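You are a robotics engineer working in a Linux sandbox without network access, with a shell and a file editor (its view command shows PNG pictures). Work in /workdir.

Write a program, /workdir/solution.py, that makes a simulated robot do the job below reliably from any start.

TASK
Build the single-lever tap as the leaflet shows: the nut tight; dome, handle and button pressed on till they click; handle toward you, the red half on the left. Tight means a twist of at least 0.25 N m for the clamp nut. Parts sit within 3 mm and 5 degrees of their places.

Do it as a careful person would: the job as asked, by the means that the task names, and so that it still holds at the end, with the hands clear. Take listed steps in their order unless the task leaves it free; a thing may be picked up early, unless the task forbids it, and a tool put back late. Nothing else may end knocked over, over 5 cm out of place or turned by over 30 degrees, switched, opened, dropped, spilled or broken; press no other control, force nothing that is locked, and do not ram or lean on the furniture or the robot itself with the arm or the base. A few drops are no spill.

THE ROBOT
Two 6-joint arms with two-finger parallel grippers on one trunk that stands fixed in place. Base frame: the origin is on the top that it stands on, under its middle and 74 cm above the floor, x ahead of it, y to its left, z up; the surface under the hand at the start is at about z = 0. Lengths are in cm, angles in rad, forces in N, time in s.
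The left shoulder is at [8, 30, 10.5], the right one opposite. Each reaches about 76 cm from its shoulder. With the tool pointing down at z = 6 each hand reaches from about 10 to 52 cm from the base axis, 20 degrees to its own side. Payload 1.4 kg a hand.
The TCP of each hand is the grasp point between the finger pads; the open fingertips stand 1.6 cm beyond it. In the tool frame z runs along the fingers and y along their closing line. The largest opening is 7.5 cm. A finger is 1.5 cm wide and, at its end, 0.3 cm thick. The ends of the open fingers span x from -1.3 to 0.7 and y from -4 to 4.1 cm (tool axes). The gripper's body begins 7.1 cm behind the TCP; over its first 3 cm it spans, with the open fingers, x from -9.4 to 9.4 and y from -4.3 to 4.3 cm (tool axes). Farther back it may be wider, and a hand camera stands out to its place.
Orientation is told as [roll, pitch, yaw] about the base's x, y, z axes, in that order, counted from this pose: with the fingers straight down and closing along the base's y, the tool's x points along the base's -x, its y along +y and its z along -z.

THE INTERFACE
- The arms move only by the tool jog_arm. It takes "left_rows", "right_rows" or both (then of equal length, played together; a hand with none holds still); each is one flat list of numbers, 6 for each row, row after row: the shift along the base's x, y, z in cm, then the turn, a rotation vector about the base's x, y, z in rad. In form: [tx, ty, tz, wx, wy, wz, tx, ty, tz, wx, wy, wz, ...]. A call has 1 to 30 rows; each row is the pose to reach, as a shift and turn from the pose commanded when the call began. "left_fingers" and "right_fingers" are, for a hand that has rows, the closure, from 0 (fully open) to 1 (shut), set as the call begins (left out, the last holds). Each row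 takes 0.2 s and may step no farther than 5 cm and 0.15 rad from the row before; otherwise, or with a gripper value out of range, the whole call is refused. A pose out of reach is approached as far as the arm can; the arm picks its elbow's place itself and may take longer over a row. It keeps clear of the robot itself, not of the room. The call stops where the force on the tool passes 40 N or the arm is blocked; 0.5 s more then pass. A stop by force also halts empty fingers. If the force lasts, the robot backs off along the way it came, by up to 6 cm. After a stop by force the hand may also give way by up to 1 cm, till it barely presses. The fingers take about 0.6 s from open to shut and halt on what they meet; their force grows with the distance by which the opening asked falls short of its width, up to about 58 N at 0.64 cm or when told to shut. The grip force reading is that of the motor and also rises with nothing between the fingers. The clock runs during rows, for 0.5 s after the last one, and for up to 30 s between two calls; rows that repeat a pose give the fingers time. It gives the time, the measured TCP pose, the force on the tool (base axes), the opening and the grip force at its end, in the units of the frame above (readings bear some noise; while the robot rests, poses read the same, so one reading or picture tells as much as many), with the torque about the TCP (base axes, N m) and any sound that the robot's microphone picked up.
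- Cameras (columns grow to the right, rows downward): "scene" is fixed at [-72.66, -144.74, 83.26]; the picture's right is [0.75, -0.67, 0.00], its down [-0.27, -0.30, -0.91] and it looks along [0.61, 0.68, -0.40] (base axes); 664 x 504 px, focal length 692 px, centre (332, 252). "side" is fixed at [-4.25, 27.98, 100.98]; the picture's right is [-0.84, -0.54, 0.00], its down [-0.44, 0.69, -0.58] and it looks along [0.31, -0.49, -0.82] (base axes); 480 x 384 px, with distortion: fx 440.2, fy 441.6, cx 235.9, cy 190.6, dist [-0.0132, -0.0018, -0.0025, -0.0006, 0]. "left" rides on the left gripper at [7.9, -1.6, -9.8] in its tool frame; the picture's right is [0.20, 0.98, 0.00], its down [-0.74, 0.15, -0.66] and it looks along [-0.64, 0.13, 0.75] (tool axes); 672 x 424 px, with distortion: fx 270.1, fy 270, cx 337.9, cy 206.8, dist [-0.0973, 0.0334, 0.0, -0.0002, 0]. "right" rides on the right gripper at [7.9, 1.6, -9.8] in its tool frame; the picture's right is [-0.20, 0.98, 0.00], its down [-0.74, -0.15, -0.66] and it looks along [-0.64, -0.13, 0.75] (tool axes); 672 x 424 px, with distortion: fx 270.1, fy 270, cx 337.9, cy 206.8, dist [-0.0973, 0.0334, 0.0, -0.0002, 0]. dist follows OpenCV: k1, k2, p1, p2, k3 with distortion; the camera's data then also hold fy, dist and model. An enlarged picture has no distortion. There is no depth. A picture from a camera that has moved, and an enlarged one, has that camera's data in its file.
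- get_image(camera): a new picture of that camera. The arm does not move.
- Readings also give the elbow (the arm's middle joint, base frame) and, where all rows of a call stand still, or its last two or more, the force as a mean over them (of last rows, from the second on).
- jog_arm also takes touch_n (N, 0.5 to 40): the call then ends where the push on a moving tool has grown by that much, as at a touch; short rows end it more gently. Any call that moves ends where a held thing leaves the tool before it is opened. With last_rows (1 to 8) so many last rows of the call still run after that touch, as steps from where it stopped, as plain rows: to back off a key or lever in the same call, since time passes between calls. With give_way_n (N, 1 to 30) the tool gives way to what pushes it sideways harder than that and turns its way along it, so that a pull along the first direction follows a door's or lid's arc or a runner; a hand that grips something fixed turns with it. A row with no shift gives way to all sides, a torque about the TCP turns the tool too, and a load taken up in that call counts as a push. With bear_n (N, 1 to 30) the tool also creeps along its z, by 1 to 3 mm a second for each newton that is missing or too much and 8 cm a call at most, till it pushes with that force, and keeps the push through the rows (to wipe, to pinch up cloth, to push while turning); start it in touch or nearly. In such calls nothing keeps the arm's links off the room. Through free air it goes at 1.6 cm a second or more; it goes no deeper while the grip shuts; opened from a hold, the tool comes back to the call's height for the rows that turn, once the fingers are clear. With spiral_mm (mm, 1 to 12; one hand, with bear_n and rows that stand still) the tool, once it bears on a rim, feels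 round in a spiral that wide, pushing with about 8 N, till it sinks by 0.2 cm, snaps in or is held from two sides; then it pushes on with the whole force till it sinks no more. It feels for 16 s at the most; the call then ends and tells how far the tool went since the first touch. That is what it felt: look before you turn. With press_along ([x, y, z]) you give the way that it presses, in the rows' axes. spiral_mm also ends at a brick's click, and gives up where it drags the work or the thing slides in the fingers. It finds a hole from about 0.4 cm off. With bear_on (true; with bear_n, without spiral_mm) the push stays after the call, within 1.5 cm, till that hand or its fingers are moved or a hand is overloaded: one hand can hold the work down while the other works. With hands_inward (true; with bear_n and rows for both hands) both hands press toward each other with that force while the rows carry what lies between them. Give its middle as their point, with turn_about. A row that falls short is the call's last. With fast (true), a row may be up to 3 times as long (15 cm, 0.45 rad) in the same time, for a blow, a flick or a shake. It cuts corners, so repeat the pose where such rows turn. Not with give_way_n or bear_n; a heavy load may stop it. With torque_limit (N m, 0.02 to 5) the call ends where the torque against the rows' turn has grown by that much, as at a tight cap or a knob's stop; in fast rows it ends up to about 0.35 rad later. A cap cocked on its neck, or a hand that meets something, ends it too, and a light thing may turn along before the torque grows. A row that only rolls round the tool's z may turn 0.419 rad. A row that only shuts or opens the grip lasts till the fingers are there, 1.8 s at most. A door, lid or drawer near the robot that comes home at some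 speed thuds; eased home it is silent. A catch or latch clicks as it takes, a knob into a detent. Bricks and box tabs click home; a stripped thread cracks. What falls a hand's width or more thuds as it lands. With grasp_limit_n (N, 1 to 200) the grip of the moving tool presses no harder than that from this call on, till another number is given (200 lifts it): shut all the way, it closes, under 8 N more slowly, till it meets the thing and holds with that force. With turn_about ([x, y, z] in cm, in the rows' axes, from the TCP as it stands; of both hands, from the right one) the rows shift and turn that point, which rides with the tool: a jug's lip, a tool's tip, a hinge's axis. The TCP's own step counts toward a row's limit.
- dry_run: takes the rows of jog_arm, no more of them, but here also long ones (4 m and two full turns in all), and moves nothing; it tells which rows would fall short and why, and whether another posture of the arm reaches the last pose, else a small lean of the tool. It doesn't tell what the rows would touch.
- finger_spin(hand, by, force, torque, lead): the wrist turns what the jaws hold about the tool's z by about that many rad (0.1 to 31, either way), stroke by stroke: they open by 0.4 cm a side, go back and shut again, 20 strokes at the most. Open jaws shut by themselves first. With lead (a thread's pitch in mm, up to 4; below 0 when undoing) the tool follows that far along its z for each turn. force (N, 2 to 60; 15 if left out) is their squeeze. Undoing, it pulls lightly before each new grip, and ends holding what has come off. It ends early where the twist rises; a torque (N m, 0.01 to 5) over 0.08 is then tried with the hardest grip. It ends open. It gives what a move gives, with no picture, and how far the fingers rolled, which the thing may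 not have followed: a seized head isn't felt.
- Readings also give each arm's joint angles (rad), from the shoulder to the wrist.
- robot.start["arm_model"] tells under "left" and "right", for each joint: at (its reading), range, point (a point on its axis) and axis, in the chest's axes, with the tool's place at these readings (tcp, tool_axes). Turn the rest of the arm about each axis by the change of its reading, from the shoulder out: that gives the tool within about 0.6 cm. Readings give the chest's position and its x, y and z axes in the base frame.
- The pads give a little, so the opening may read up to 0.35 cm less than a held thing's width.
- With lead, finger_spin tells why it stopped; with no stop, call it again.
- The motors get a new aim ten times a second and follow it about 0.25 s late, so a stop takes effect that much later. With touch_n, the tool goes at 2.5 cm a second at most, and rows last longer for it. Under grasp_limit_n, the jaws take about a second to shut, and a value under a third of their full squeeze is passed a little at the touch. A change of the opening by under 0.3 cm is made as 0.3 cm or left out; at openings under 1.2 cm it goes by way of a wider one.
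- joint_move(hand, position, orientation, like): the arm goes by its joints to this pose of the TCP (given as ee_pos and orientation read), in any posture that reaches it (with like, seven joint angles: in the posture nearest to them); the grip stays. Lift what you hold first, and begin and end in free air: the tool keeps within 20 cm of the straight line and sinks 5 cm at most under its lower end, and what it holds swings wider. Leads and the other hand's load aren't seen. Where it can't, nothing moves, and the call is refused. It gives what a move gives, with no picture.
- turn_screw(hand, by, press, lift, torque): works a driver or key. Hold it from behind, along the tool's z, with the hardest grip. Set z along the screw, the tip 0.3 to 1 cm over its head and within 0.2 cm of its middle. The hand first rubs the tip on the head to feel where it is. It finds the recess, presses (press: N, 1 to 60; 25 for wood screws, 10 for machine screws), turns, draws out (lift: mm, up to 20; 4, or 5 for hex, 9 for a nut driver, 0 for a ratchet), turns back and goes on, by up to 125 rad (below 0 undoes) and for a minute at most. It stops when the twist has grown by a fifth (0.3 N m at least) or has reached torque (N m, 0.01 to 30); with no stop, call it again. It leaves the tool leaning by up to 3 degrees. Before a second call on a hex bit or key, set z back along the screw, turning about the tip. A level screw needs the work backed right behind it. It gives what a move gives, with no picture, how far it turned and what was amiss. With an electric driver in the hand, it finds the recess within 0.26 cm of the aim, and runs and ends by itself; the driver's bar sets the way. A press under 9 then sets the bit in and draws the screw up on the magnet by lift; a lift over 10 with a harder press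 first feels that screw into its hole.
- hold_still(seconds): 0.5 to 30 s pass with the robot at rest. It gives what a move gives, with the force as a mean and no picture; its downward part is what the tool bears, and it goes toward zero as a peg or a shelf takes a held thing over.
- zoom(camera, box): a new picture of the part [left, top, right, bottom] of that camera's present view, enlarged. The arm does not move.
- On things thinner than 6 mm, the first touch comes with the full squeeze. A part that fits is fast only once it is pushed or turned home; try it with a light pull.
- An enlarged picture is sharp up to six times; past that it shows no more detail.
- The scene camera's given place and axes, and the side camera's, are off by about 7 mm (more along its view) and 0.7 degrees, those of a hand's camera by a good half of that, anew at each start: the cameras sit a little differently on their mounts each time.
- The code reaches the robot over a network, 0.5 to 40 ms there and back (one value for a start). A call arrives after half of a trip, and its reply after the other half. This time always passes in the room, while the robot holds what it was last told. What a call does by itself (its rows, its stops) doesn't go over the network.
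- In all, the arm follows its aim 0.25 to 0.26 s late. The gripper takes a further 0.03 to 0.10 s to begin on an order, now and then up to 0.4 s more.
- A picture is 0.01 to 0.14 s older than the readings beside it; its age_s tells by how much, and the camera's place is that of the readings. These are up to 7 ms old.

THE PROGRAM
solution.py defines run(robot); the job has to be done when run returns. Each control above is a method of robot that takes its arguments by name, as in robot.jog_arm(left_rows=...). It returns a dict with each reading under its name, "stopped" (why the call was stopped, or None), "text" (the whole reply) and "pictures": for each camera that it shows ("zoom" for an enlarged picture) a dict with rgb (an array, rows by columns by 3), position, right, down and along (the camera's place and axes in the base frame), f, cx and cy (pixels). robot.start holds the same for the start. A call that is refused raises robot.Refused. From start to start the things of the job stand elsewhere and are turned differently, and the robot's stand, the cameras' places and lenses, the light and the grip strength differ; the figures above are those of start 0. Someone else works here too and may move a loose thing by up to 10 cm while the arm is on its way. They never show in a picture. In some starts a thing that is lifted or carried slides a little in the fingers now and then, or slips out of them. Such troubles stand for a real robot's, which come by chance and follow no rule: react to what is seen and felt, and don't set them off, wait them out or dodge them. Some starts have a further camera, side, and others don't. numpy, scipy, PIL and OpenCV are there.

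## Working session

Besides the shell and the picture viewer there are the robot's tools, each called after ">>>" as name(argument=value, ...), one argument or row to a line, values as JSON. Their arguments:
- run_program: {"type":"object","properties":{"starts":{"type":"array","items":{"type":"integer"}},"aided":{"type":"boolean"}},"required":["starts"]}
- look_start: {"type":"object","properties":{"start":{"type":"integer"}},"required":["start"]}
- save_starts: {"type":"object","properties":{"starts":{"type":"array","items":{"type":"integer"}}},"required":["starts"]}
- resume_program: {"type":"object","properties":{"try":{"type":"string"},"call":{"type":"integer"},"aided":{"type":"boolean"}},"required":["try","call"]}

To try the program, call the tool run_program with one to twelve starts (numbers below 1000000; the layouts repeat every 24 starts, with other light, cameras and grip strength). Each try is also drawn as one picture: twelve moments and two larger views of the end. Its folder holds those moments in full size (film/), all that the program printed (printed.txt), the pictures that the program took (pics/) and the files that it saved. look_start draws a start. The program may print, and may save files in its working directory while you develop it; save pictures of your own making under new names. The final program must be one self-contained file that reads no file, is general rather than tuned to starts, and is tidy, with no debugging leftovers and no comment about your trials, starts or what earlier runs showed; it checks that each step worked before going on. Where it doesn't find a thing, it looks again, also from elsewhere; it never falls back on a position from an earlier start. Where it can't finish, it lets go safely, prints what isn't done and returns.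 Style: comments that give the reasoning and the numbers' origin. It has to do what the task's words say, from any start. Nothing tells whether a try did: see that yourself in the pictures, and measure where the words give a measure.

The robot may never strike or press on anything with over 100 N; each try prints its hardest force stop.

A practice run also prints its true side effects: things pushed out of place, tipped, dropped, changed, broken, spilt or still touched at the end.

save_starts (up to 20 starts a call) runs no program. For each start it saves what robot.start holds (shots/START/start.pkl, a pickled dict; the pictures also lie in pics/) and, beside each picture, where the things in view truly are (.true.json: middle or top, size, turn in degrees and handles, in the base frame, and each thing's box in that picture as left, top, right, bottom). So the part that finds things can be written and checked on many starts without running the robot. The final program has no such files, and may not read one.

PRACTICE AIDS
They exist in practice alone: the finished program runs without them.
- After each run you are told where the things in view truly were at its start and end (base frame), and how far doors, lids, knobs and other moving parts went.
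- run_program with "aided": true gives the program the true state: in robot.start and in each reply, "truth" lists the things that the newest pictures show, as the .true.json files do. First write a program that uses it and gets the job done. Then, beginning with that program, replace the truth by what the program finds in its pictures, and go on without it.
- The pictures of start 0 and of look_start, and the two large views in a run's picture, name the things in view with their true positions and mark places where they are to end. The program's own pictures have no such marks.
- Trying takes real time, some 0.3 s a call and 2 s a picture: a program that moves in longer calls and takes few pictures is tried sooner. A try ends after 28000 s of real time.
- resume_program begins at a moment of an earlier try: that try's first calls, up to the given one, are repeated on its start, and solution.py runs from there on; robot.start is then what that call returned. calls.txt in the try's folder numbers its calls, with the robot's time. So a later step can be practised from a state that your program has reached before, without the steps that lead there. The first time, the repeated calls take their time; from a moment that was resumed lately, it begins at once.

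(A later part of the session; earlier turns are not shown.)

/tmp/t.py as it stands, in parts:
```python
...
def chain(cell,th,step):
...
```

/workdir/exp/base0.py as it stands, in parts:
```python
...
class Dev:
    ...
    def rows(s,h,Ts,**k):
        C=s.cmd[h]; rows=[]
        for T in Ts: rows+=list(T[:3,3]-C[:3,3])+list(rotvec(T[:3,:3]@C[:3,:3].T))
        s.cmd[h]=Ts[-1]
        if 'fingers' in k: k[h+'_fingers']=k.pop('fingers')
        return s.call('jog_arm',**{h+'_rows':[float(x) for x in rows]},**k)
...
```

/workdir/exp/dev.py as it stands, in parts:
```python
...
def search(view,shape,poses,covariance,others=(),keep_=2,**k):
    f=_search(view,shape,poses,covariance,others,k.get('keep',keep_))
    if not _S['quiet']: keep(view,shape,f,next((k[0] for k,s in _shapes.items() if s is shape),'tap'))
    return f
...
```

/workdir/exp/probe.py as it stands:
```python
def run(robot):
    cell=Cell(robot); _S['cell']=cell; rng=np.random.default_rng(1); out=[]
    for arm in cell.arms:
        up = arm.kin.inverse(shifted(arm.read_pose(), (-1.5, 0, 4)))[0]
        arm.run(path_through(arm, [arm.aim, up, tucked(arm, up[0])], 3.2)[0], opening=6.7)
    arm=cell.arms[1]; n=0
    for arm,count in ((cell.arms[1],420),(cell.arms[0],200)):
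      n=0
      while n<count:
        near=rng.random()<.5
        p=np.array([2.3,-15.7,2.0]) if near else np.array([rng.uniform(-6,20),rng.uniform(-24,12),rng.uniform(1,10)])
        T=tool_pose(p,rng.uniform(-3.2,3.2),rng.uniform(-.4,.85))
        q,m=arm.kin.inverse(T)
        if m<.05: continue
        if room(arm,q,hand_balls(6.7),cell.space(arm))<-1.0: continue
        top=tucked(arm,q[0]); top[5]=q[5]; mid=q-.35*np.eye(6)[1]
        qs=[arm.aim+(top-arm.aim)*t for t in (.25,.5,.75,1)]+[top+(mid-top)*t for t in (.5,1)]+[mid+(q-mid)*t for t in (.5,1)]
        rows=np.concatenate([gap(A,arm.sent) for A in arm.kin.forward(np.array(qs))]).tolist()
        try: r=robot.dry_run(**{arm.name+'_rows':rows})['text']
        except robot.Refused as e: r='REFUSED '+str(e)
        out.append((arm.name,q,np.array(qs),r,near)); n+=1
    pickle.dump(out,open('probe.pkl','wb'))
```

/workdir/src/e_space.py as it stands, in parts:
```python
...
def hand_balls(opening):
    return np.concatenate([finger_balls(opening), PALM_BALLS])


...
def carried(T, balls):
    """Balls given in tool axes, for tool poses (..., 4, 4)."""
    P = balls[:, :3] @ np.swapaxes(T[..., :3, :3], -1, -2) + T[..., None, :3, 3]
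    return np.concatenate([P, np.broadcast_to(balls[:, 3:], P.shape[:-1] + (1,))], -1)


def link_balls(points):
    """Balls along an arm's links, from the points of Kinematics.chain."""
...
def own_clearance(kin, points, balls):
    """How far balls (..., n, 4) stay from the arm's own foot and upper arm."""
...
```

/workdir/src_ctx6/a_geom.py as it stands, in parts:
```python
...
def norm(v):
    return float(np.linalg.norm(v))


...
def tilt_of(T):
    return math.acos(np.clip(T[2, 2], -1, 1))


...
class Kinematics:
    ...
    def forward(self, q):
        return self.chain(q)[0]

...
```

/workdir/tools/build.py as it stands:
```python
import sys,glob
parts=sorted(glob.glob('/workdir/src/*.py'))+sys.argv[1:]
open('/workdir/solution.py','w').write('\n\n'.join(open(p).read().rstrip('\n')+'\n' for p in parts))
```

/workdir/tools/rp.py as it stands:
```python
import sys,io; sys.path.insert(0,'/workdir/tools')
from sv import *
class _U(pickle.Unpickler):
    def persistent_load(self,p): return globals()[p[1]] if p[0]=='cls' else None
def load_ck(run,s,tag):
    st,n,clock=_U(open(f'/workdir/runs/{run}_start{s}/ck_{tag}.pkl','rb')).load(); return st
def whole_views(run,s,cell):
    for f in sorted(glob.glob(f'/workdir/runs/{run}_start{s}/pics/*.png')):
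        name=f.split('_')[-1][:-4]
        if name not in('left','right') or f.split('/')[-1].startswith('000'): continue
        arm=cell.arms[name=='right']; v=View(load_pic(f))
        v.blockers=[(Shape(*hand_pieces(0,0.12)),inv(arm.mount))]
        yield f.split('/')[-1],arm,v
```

```bash
cd /workdir && cat > /tmp/a.py <<'E'
import sys,re; sys.path.insert(0,'/workdir/tools')
from rp import *
from scipy.optimize import minimize,differential_evolution
out=pickle.load(open('/workdir/runs/030_start7/probe.pkl','rb')); cell=load_ck('029',31,'p1')['cell']
S=[]
for name,q,qs,r,near in out:
    arm=cell.arms[name=='right']
    m=re.search(r'\(row (\d+): (.*?); short by ([\d.]+)',r)
    if not m: S.append((arm,qs[-1],0,near)); continue
    k=int(m[1])
    if 'body' in m[2] and k>=7: S.append((arm,qs[k-1],float(m[3])+.01,near))
print(len(S),sum(s[2]>0 for s in S))
hb=hand_balls(6.7)
B=[];own=[]
for arm,q,d,near in S:
    T,pts=arm.kin.chain(q); h=carried(T,hb); B.append(np.concatenate([h,link_balls(pts)])); own.append(own_clearance(arm.kin,pts,h))
B=np.array(B); own=np.array(own); y=np.array([s[2] for s in S]); near=np.array([s[3] for s in S]); right=np.array([s[0].name=='right' for s in S])
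def dist(p):
    x0,H,lean=p
    a=np.array([x0,0,0.]);b=np.array([x0+lean*H,0,H]); t=np.clip(((B[...,:3]-a)@(b-a))/((b-a)@(b-a)),0,1)
    return np.linalg.norm(B[...,:3]-a-t[...,None]*(b-a),axis=-1)-B[...,3]
def err(p):
    d=dist(p).min(1); return min(((d<t)!=(y>0)).sum() for t in np.arange(2,16,.1))
r=differential_evolution(err,[(-6,6),(1,60),(-.5,.3)],seed=0,maxiter=15,popsize=8); print(r.x,r.fun)
d=dist(r.x).min(1); who=dist(r.x).argmin(1)
for lo in np.arange(0,16,1.): 
    m=(d>=lo)&(d<lo+1); print(lo,'ok',(m&(y==0)).sum(),'blocked',(m&(y>0)).sum(),'depth',np.round(np.median(y[m&(y>0)]) if (m&(y>0)).any() else 0,1))
print('near ok right',(near&right&(y==0)).sum(),'of',(near&right).sum(),'left',(near&~right&(y==0)).sum(),'of',(near&~right).sum())
for k in np.flatnonzero(near&(y==0))[:40]:
    arm,q,_,_=S[k]; T=arm.kin.forward(q); print(arm.name,q.round(2),'lean %.2f'%tilt_of(-T),'d %.1f own %.1f'%(d[k],own[k]),T[:3,2].round(2))
pickle.dump((B,y,own,near,right,np.array([s[0].kin.forward(s[1]) for s in S])),open('/tmp/b.pkl','wb'))
E
python /tmp/a.py
```

```text
481 210
[-5.601  1.167 -0.446] 87.0
0.0 ok 0 blocked 0 depth 0
1.0 ok 0 blocked 0 depth 0
2.0 ok 0 blocked 0 depth 0
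3.0 ok 0 blocked 0 depth 0
4.0 ok 0 blocked 0 depth 0
5.0 ok 0 blocked 0 depth 0
6.0 ok 4 blocked 0 depth 0
7.0 ok 9 blocked 0 depth 0
8.0 ok 11 blocked 0 depth 0
9.0 ok 8 blocked 1 depth 0.3
10.0 ok 4 blocked 5 depth 1.0
11.0 ok 6 blocked 32 depth 2.2
12.0 ok 8 blocked 95 depth 2.5
13.0 ok 21 blocked 58 depth 1.5
14.0 ok 24 blocked 12 depth 1.7
15.0 ok 29 blocked 2 depth 1.7
near ok right 29 of 179 left 0 of 46
right [ 2.1  -0.3   2.51  0.95  1.61 -0.92] lean 0.04 d 9.8 own 1.9 [ 0.04 -0.01 -1.  ]
right [ 2.33 -0.01  2.42  1.03  1.84 -0.72] lean 0.40 d 8.8 own 3.0 [ 0.39 -0.02 -0.92]
right [ 2.11 -0.26  2.5   0.96  1.62 -0.85] lean 0.07 d 9.4 own 2.2 [ 0.07 -0.01 -1.  ]
right [ 2.16  0.01  2.35  1.04  1.73 -0.53] lean 0.31 d 6.7 own 3.1 [ 0.28 -0.13 -0.95]
right [ 2.12 -0.28  2.51  0.96  1.62 -0.91] lean 0.07 d 9.7 own 2.0 [ 0.07 -0.01 -1.  ]
right [ 2.14 -0.19  2.46  0.97  1.67 -0.74] lean 0.14 d 8.5 own 2.9 [ 0.13 -0.04 -0.99]
right [ 2.06 -0.2   2.45  0.96  1.62 -0.63] lean 0.08 d 8.4 own 1.9 [ 0.07 -0.04 -1.  ]
right [ 2.17 -0.12  2.43  1.    1.7  -0.68] lean 0.21 d 7.9 own 3.4 [ 0.2  -0.06 -0.98]
right [ 2.24 -0.1   2.44  1.    1.76 -0.75] lean 0.27 d 8.6 own 2.9 [ 0.26 -0.03 -0.96]
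right [ 2.16 -0.19  2.46  0.97  1.68 -0.78] lean 0.15 d 8.7 own 2.7 [ 0.15 -0.03 -0.99]
right [ 2.15 -0.11  2.42  1.    1.7  -0.65] lean 0.21 d 7.8 own 3.2 [ 0.2  -0.07 -0.98]
right [ 2.23 -0.17  2.47  0.98  1.73 -0.83] lean 0.22 d 9.3 own 2.3 [ 0.21 -0.01 -0.98]
right [ 2.03 -0.31  2.51  0.93  1.56 -0.79] lean 0.01 d 9.4 own 2.5 [-0.01  0.   -1.  ]
right [ 2.16  0.1   2.3   1.09  1.75 -0.46] lean 0.39 d 6.0 own 3.4 [ 0.34 -0.18 -0.92]
right [ 2.2  -0.04  2.39  1.02  1.75 -0.63] lean 0.29 d 7.4 own 3.7 [ 0.28 -0.08 -0.96]
right [ 1.88 -0.45  2.57  0.9   1.41 -0.94] lean 0.20 d 10.9 own 1.5 [-0.19  0.06 -0.98]
right [ 2.18  0.03  2.35  1.05  1.75 -0.54] lean 0.34 d 6.7 own 3.4 [ 0.3  -0.13 -0.94]
right [ 2.22 -0.    2.38  1.04  1.77 -0.61] lean 0.33 d 7.2 own 3.8 [ 0.31 -0.09 -0.95]
right [ 2.19 -0.1   2.42  1.    1.72 -0.69] lean 0.23 d 7.9 own 3.4 [ 0.22 -0.06 -0.97]
right [ 2.12 -0.09  2.4   1.    1.68 -0.58] lean 0.20 d 7.5 own 2.5 [ 0.18 -0.08 -0.98]
right [ 1.66 -0.68  2.69  0.81  1.25 -0.77] lean 0.44 d 13.8 own -0.4 [-0.34  0.26 -0.9 ]
right [ 2.04 -0.26  2.48  0.94  1.59 -0.71] lean 0.03 d 9.0 own 2.3 [ 0.03 -0.01 -1.  ]
right [ 2.28 -0.1   2.45  1.    1.78 -0.78] lean 0.29 d 9.0 own 2.6 [ 0.29 -0.02 -0.96]
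right [ 2.29 -0.05  2.42  1.02  1.8  -0.73] lean 0.34 d 8.6 own 2.9 [ 0.33 -0.03 -0.94]
right [ 2.29 -0.07  2.43  1.01  1.8  -0.75] lean 0.33 d 8.8 own 2.8 [ 0.32 -0.02 -0.95]
right [ 2.3  -0.04  2.42  1.02  1.81 -0.73] lean 0.36 d 8.6 own 3.0 [ 0.35 -0.03 -0.94]
right [ 1.78 -0.56  2.63  0.84  1.36 -0.72] lean 0.31 d 12.4 own -0.2 [-0.25  0.18 -0.95]
right [ 1.67 -0.66  2.69  0.82  1.26 -0.78] lean 0.43 d 13.6 own -0.3 [-0.34  0.25 -0.91]
right [ 2.04 -0.33  2.52  0.94  1.56 -0.89] lean 0.01 d 9.8 own 2.0 [-0.01  0.   -1.  ]
```

```bash
cd /workdir && cat > /tmp/b.py <<'E'
import pickle,numpy as np
from scipy.optimize import differential_evolution
B,y,own,near,right,T=pickle.load(open('/tmp/b.pkl','rb'))
B=B.astype(np.float32)
def box(P,p):
    cx,cz,hx,hy,hz=p; d=np.abs(P-np.float32([cx,0,cz]))-np.float32([hx,hy,hz])
    return np.linalg.norm(np.maximum(d,0),axis=-1)+np.minimum(d.max(-1),0)
def fit(name,f,bounds):
    def err(p):
        d=f(p[:-1])-p[-1]; return np.log1p(np.exp(np.clip(np.where(y>0,d,-d)*2,-20,6))).sum()
    r=differential_evolution(err,bounds,seed=0,maxiter=60,popsize=8,tol=1e-3,polish=False); d=f(r.x[:-1])-r.x[-1]
    print(name,r.x.round(1),'loss %.0f'%r.fun,'wrong',((d<0)!=(y>0)).sum(),'missed blocks',((d>0)&(y>0)).sum(),flush=True); return d
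bb=[(-10,15),(0,30),(0,15),(0,25),(0,20),(-1,10)]
fit('palm+links',lambda p:(box(B[:,-29:,:3],p)-B[:,-29:,3]).min(1),bb)
fit('all',lambda p:(box(B[:,::2,:3],p)-B[:,::2,3]).min(1),bb)
def pts(p): 
    L=np.float32([[p[0],0,p[1],1],[p[2],0,p[3],1]]); L=np.linspace(L[0],L[1],6); return np.einsum('nij,kj->nki',T,L)[...,:3]
fit('capsule',lambda p:box(pts(p[5:]),p[:5]).min(1),bb[:5]+[(-10,10),(-20,2),(-10,10),(-20,2),(0,14)])
E
time python /tmp/b.py
```

```text
palm+links [ 3.3 11.7  0.1 22.4  0.   0. ] loss 125 wrong 36 missed blocks 13
all [ 2.1  0.5  0.9 15.8  1.1  3.5] loss 133 wrong 46 missed blocks 9
capsule [  3.7   7.5   1.4  16.9   0.4  -0.7  -2.   -7.2 -10.7   2.3] loss 82 wrong 22 missed blocks 10
real	0m11.149s
user	0m11.264s
sys	0m0.032s
```

```bash
cd /workdir && cat > /tmp/b.py <<'E'
import pickle,numpy as np
from scipy.optimize import differential_evolution
B,y,own,near,right,T=pickle.load(open('/tmp/b.pkl','rb'))
B=B.astype(np.float32)
def box(P,p):
    cx,cz,hx,hy,hz=p; d=np.abs(P-np.float32([cx,0,cz]))-np.float32([hx,hy,hz])
    return np.linalg.norm(np.maximum(d,0),axis=-1)+np.minimum(d.max(-1),0)
def fit(name,f,bounds,it=80):
    def err(p):
        d=f(p[:-1])-p[-1]; return np.log1p(np.exp(np.clip(np.where(y>0,d,-d)*2,-20,6))).sum()
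    r=differential_evolution(err,bounds,seed=1,maxiter=it,popsize=8,tol=1e-3,polish=False); d=f(r.x[:-1])-r.x[-1]
    print(name,r.x.round(1),'loss %.0f'%r.fun,'wrong',((d<0)!=(y>0)).sum(),'missed blocks',((d>0)&(y>0)).sum(),flush=True)
    print('  ',[(t,int(((d>t)&(y>0)).sum()),int(((d>t)&(y==0)&near).sum()),int(((d<t)&(y==0)).sum())) for t in (0,.3,.6,1,1.5)]); return d
bb=[(-2,10),(3,15),(0,5),(10,30),(0,5),(-1,5)]
fit('all',lambda p:(box(B[:,:,:3],p)-B[:,:,3]).min(1),bb,40)
def pts(p): 
    L=np.float32([[p[0],0,p[1],1],[p[2],0,p[3],1]]); L=np.linspace(L[0],L[1],8); return np.einsum('nij,kj->nki',T,L)[...,:3]
fit('capsule',lambda p:box(pts(p[5:]),p[:5]).min(1),bb[:5]+[(-10,10),(-20,2),(-10,10),(-20,2),(0,10)],200)
def pts2(p):
    L=np.float32([[p[0],p[4],p[1],1],[p[2],p[5],p[3],1]]); L=np.linspace(L[0],L[1],6); L=np.r_[L,L*(1,-1,1,1)]; return np.einsum('nij,kj->nki',T,L)[...,:3]
fit('two',lambda p:box(pts2(p[5:]),p[:5]).min(1),bb[:5]+[(-10,10),(-20,2),(-10,10),(-20,2),(0,6),(0,6),(0,10)],200)
E
time python /tmp/b.py
```

```text
all [ 4.7  4.1  0.2 22.1  0.5  0.5] loss 136 wrong 42 missed blocks 17
   [(0, 17, 14, 25), (0.3, 14, 8, 35), (0.6, 12, 7, 43), (1, 10, 2, 54), (1.5, 8, 0, 64)]
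capsule [ 3.9  4.8  2.1 26.6  4.3 -3.6 -4.4 -1.7 -3.7  1.1] loss 82 wrong 22 missed blocks 13
   [(0, 13, 23, 9), (0.3, 11, 18, 16), (0.6, 9, 15, 20), (1, 9, 6, 30), (1.5, 7, 0, 39)]
two [ 3.5  5.7  0.7 17.2  0.  -5.7 -8.1 -0.   0.1  0.   0.   2.5] loss 77 wrong 19 missed blocks 12
   [(0, 12, 25, 7), (0.3, 8, 18, 15), (0.6, 7, 11, 27), (1, 7, 0, 41), (1.5, 6, 0, 46)]
real	0m29.053s
user	0m29.153s
sys	0m0.038s
```

```bash
cd /workdir && python - <<'E'
s=open('exp/probe.py').read()
s=s.replace("        out.append((arm.name,q,np.array(qs),r,near)); n+=1","        r1=robot.dry_run(**{arm.name+'_rows':rows[-6:]})\n        out.append((arm.name,q,np.array(qs),r,near,r1['text'],list(r1))); n+=1").replace('420','200').replace('0],200','0],60')
open('exp/probe.py','w').write(s)
E
python tools/build.py exp/dev.py exp/probe.py
```

```text
(no output)
```

>>> resume_program(
  try="030_start7",
  call=0,
)

```text
refused: call: 1 to 622 in that try
```

>>> resume_program(
  try="030_start7",
  call=1,
)

```text
start 7: the program crashed; ended at 3 s after 0 calls; force stops 0; side effects: none; picture: runs/031_start7/film.png
truly, at the start (base frame, cm): base ring middle [2.3, -15.7, 0.6], turned -159.0 degrees; glide ring middle [11.8, -3.2, 1.8], turned 53.0 degrees; tap spout middle [23.8, -27.0, 2.6], turned -112.0 degrees; glide ring middle [19.1, -8.6, 1.8], turned 53.0 degrees; tap cartridge middle [50.5, -28.1, 3.0], turned -65.0 degrees; clamp nut middle [39.9, -43.7, 1.3], turned -60.0 degrees; dome cover middle [66.8, -51.8, 1.8], turned -165.0 degrees; tap handle middle [46.2, -58.3, 1.7], turned -59.0 degrees; red and blue button middle [42.0, -32.4, 0.5], turned 75.0 degrees; single-lever tap leaflet middle [55.9, -10.9, 13.3], turned -39.0 degrees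; peg board middle [20.8, 6.0, 2.9], turned -45.0 degrees; ribbed board middle [15.5, -5.9, 0.8], turned -37.0 degrees
truly, at the end (base frame, cm): base ring middle [2.3, -15.7, 0.6], turned -159.0 degrees; glide ring middle [11.8, -3.2, 1.8], turned 53.0 degrees; tap spout middle [23.8, -27.0, 2.6], turned -112.0 degrees; glide ring middle [19.1, -8.6, 1.8], turned 53.0 degrees; tap cartridge middle [50.5, -28.1, 3.0], turned -65.0 degrees; clamp nut middle [39.9, -43.7, 1.3], turned -60.0 degrees; dome cover middle [66.8, -51.8, 1.8], turned -165.0 degrees; tap handle middle [46.2, -58.3, 1.7], turned -59.0 degrees; red and blue button middle [42.0, -32.4, 0.5], turned 75.0 degrees; single-lever tap leaflet middle [55.9, -10.9, 13.3], turned -39.0 degrees; peg board middle [20.8, 6.0, 2.9], turned -45.0 degrees; ribbed board middle [15.5, -5.9, 0.8], turned -37.0 degrees
Traceback (most recent call last):
  File "solution.py", line 2705, in run
    cell=Cell(robot); _S['cell']=cell; rng=np.random.default_rng(1); out=[]
  File "solution.py", line 1045, in __init__
    self.arms = [Arm(self, name) for name in ("left", "right")]
                 ~~~^^^^^^^^^^^^
  File "solution.py", line 842, in __init__
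    self.lens = start["pictures"][name]
                ~~~~~~~~~~~~~~~~~^^^^^^
KeyError: 'left'
```

```bash
cd /workdir && cat > /tmp/a.py <<'E'
import pickle,re,collections,glob
out=pickle.load(open(sorted(glob.glob('/workdir/runs/*_start7/probe.pkl'))[-1],'rb'))
print(out[0][6])
def cls(t):
    if 'every row' in t: return 'ok'
    return re.sub(r'[\d.]+','N',re.search(r'\(row \d+: (.*?);',t)[1])[:38]+' / '+re.sub(r'-?[\d.]+','N',t.split(';')[2])[:45]
for k,n in collections.Counter((cls(o[3]),cls(o[5])) for o in out).most_common(14): print(n,k)
E
python /tmp/a.py
```

```text
Traceback (most recent call last):
  File "/tmp/a.py", line 3, in <module>
    print(out[0][6])
          ~~~~~~^^^
IndexError: tuple index out of range
```

>>> run_program(
  starts=[7],
  aided=true,
)

```text
start 7: the program ran to its end; ended at 27 s after 522 calls; force stops 0; side effects: none; picture: runs/032_start7/film.png
truly, at the start (base frame, cm): base ring middle [2.3, -15.7, 0.6], turned -159.0 degrees; glide ring middle [11.8, -3.2, 1.8], turned 53.0 degrees; tap spout middle [23.8, -27.0, 2.6], turned -112.0 degrees; glide ring middle [19.1, -8.6, 1.8], turned 53.0 degrees; tap cartridge middle [50.5, -28.1, 3.0], turned -65.0 degrees; clamp nut middle [39.9, -43.7, 1.3], turned -60.0 degrees; dome cover middle [66.8, -51.8, 1.8], turned -165.0 degrees; tap handle middle [46.2, -58.3, 1.7], turned -59.0 degrees; red and blue button middle [42.0, -32.4, 0.5], turned 75.0 degrees; single-lever tap leaflet middle [55.9, -10.9, 13.3], turned -39.0 degrees; peg board middle [20.8, 6.0, 2.9], turned -45.0 degrees; ribbed board middle [15.5, -5.9, 0.8], turned -37.0 degrees
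truly, at the end (base frame, cm): base ring middle [2.3, -15.7, 0.6], turned -159.0 degrees; glide ring middle [11.8, -3.2, 1.8], turned 53.0 degrees; tap spout middle [23.8, -27.0, 2.6], turned -112.0 degrees; glide ring middle [19.1, -8.6, 1.8], turned 53.0 degrees; tap cartridge middle [50.5, -28.1, 3.0], turned -65.0 degrees; clamp nut middle [39.9, -43.7, 1.3], turned -60.0 degrees; dome cover middle [66.8, -51.8, 1.8], turned -165.0 degrees; tap handle middle [46.2, -58.3, 1.7], turned -59.0 degrees; red and blue button middle [42.0, -32.4, 0.5], turned 75.0 degrees; peg board middle [20.8, 6.0, 2.9], turned -45.0 degrees; ribbed board middle [15.5, -5.9, 0.8], turned -37.0 degrees; single-lever tap leaflet middle [55.9, -10.9, 13.3], turned -39.0 degrees
```

```bash
cd /workdir && python /tmp/a.py
```

```text
['stopped', 'text', 'every row is in reach', 'truth', 'pictures']
107 ("the arm would meet the robot's body /  no clear posture reaches the last pose from ", "the arm would meet the robot's body /  no clear posture reaches the last pose from ")
94 ('ok', 'ok')
20 ('ok', "the arm would meet the robot's body /  another posture of the arm reaches the last ")
17 ('joint N at its end (N is at the should /  no clear posture reaches the last pose from ', 'joint N at its end (N is at the should /  no clear posture reaches the last pose from ')
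10 ('joint N at its end (N is at the should /  no clear posture reaches the last pose from ', "the arm would meet the robot's body /  no clear posture reaches the last pose from ")
3 ('ok', "the arm would meet the robot's body /  no clear posture reaches the last pose from ")
3 ('ok', 'joint N at its end (N is at the should /  another posture of the arm reaches the last ')
3 ('joint N at its end (N is at the should /  another posture of the arm reaches the last ', 'joint N at its end (N is at the should /  another posture of the arm reaches the last ')
1 ("the arm would meet the robot's body /  another posture of the arm reaches the last ", 'joint N at its end (N is at the should /  another posture of the arm reaches the last ')
1 ("the arm would meet the robot's body /  no clear posture reaches the last pose from ", 'joint N at its end (N is at the should /  no clear posture reaches the last pose from ')
1 ("the arm would meet the robot's body /  another posture of the arm reaches the last ", "the arm would meet the robot's body /  another posture of the arm reaches the last ")
```

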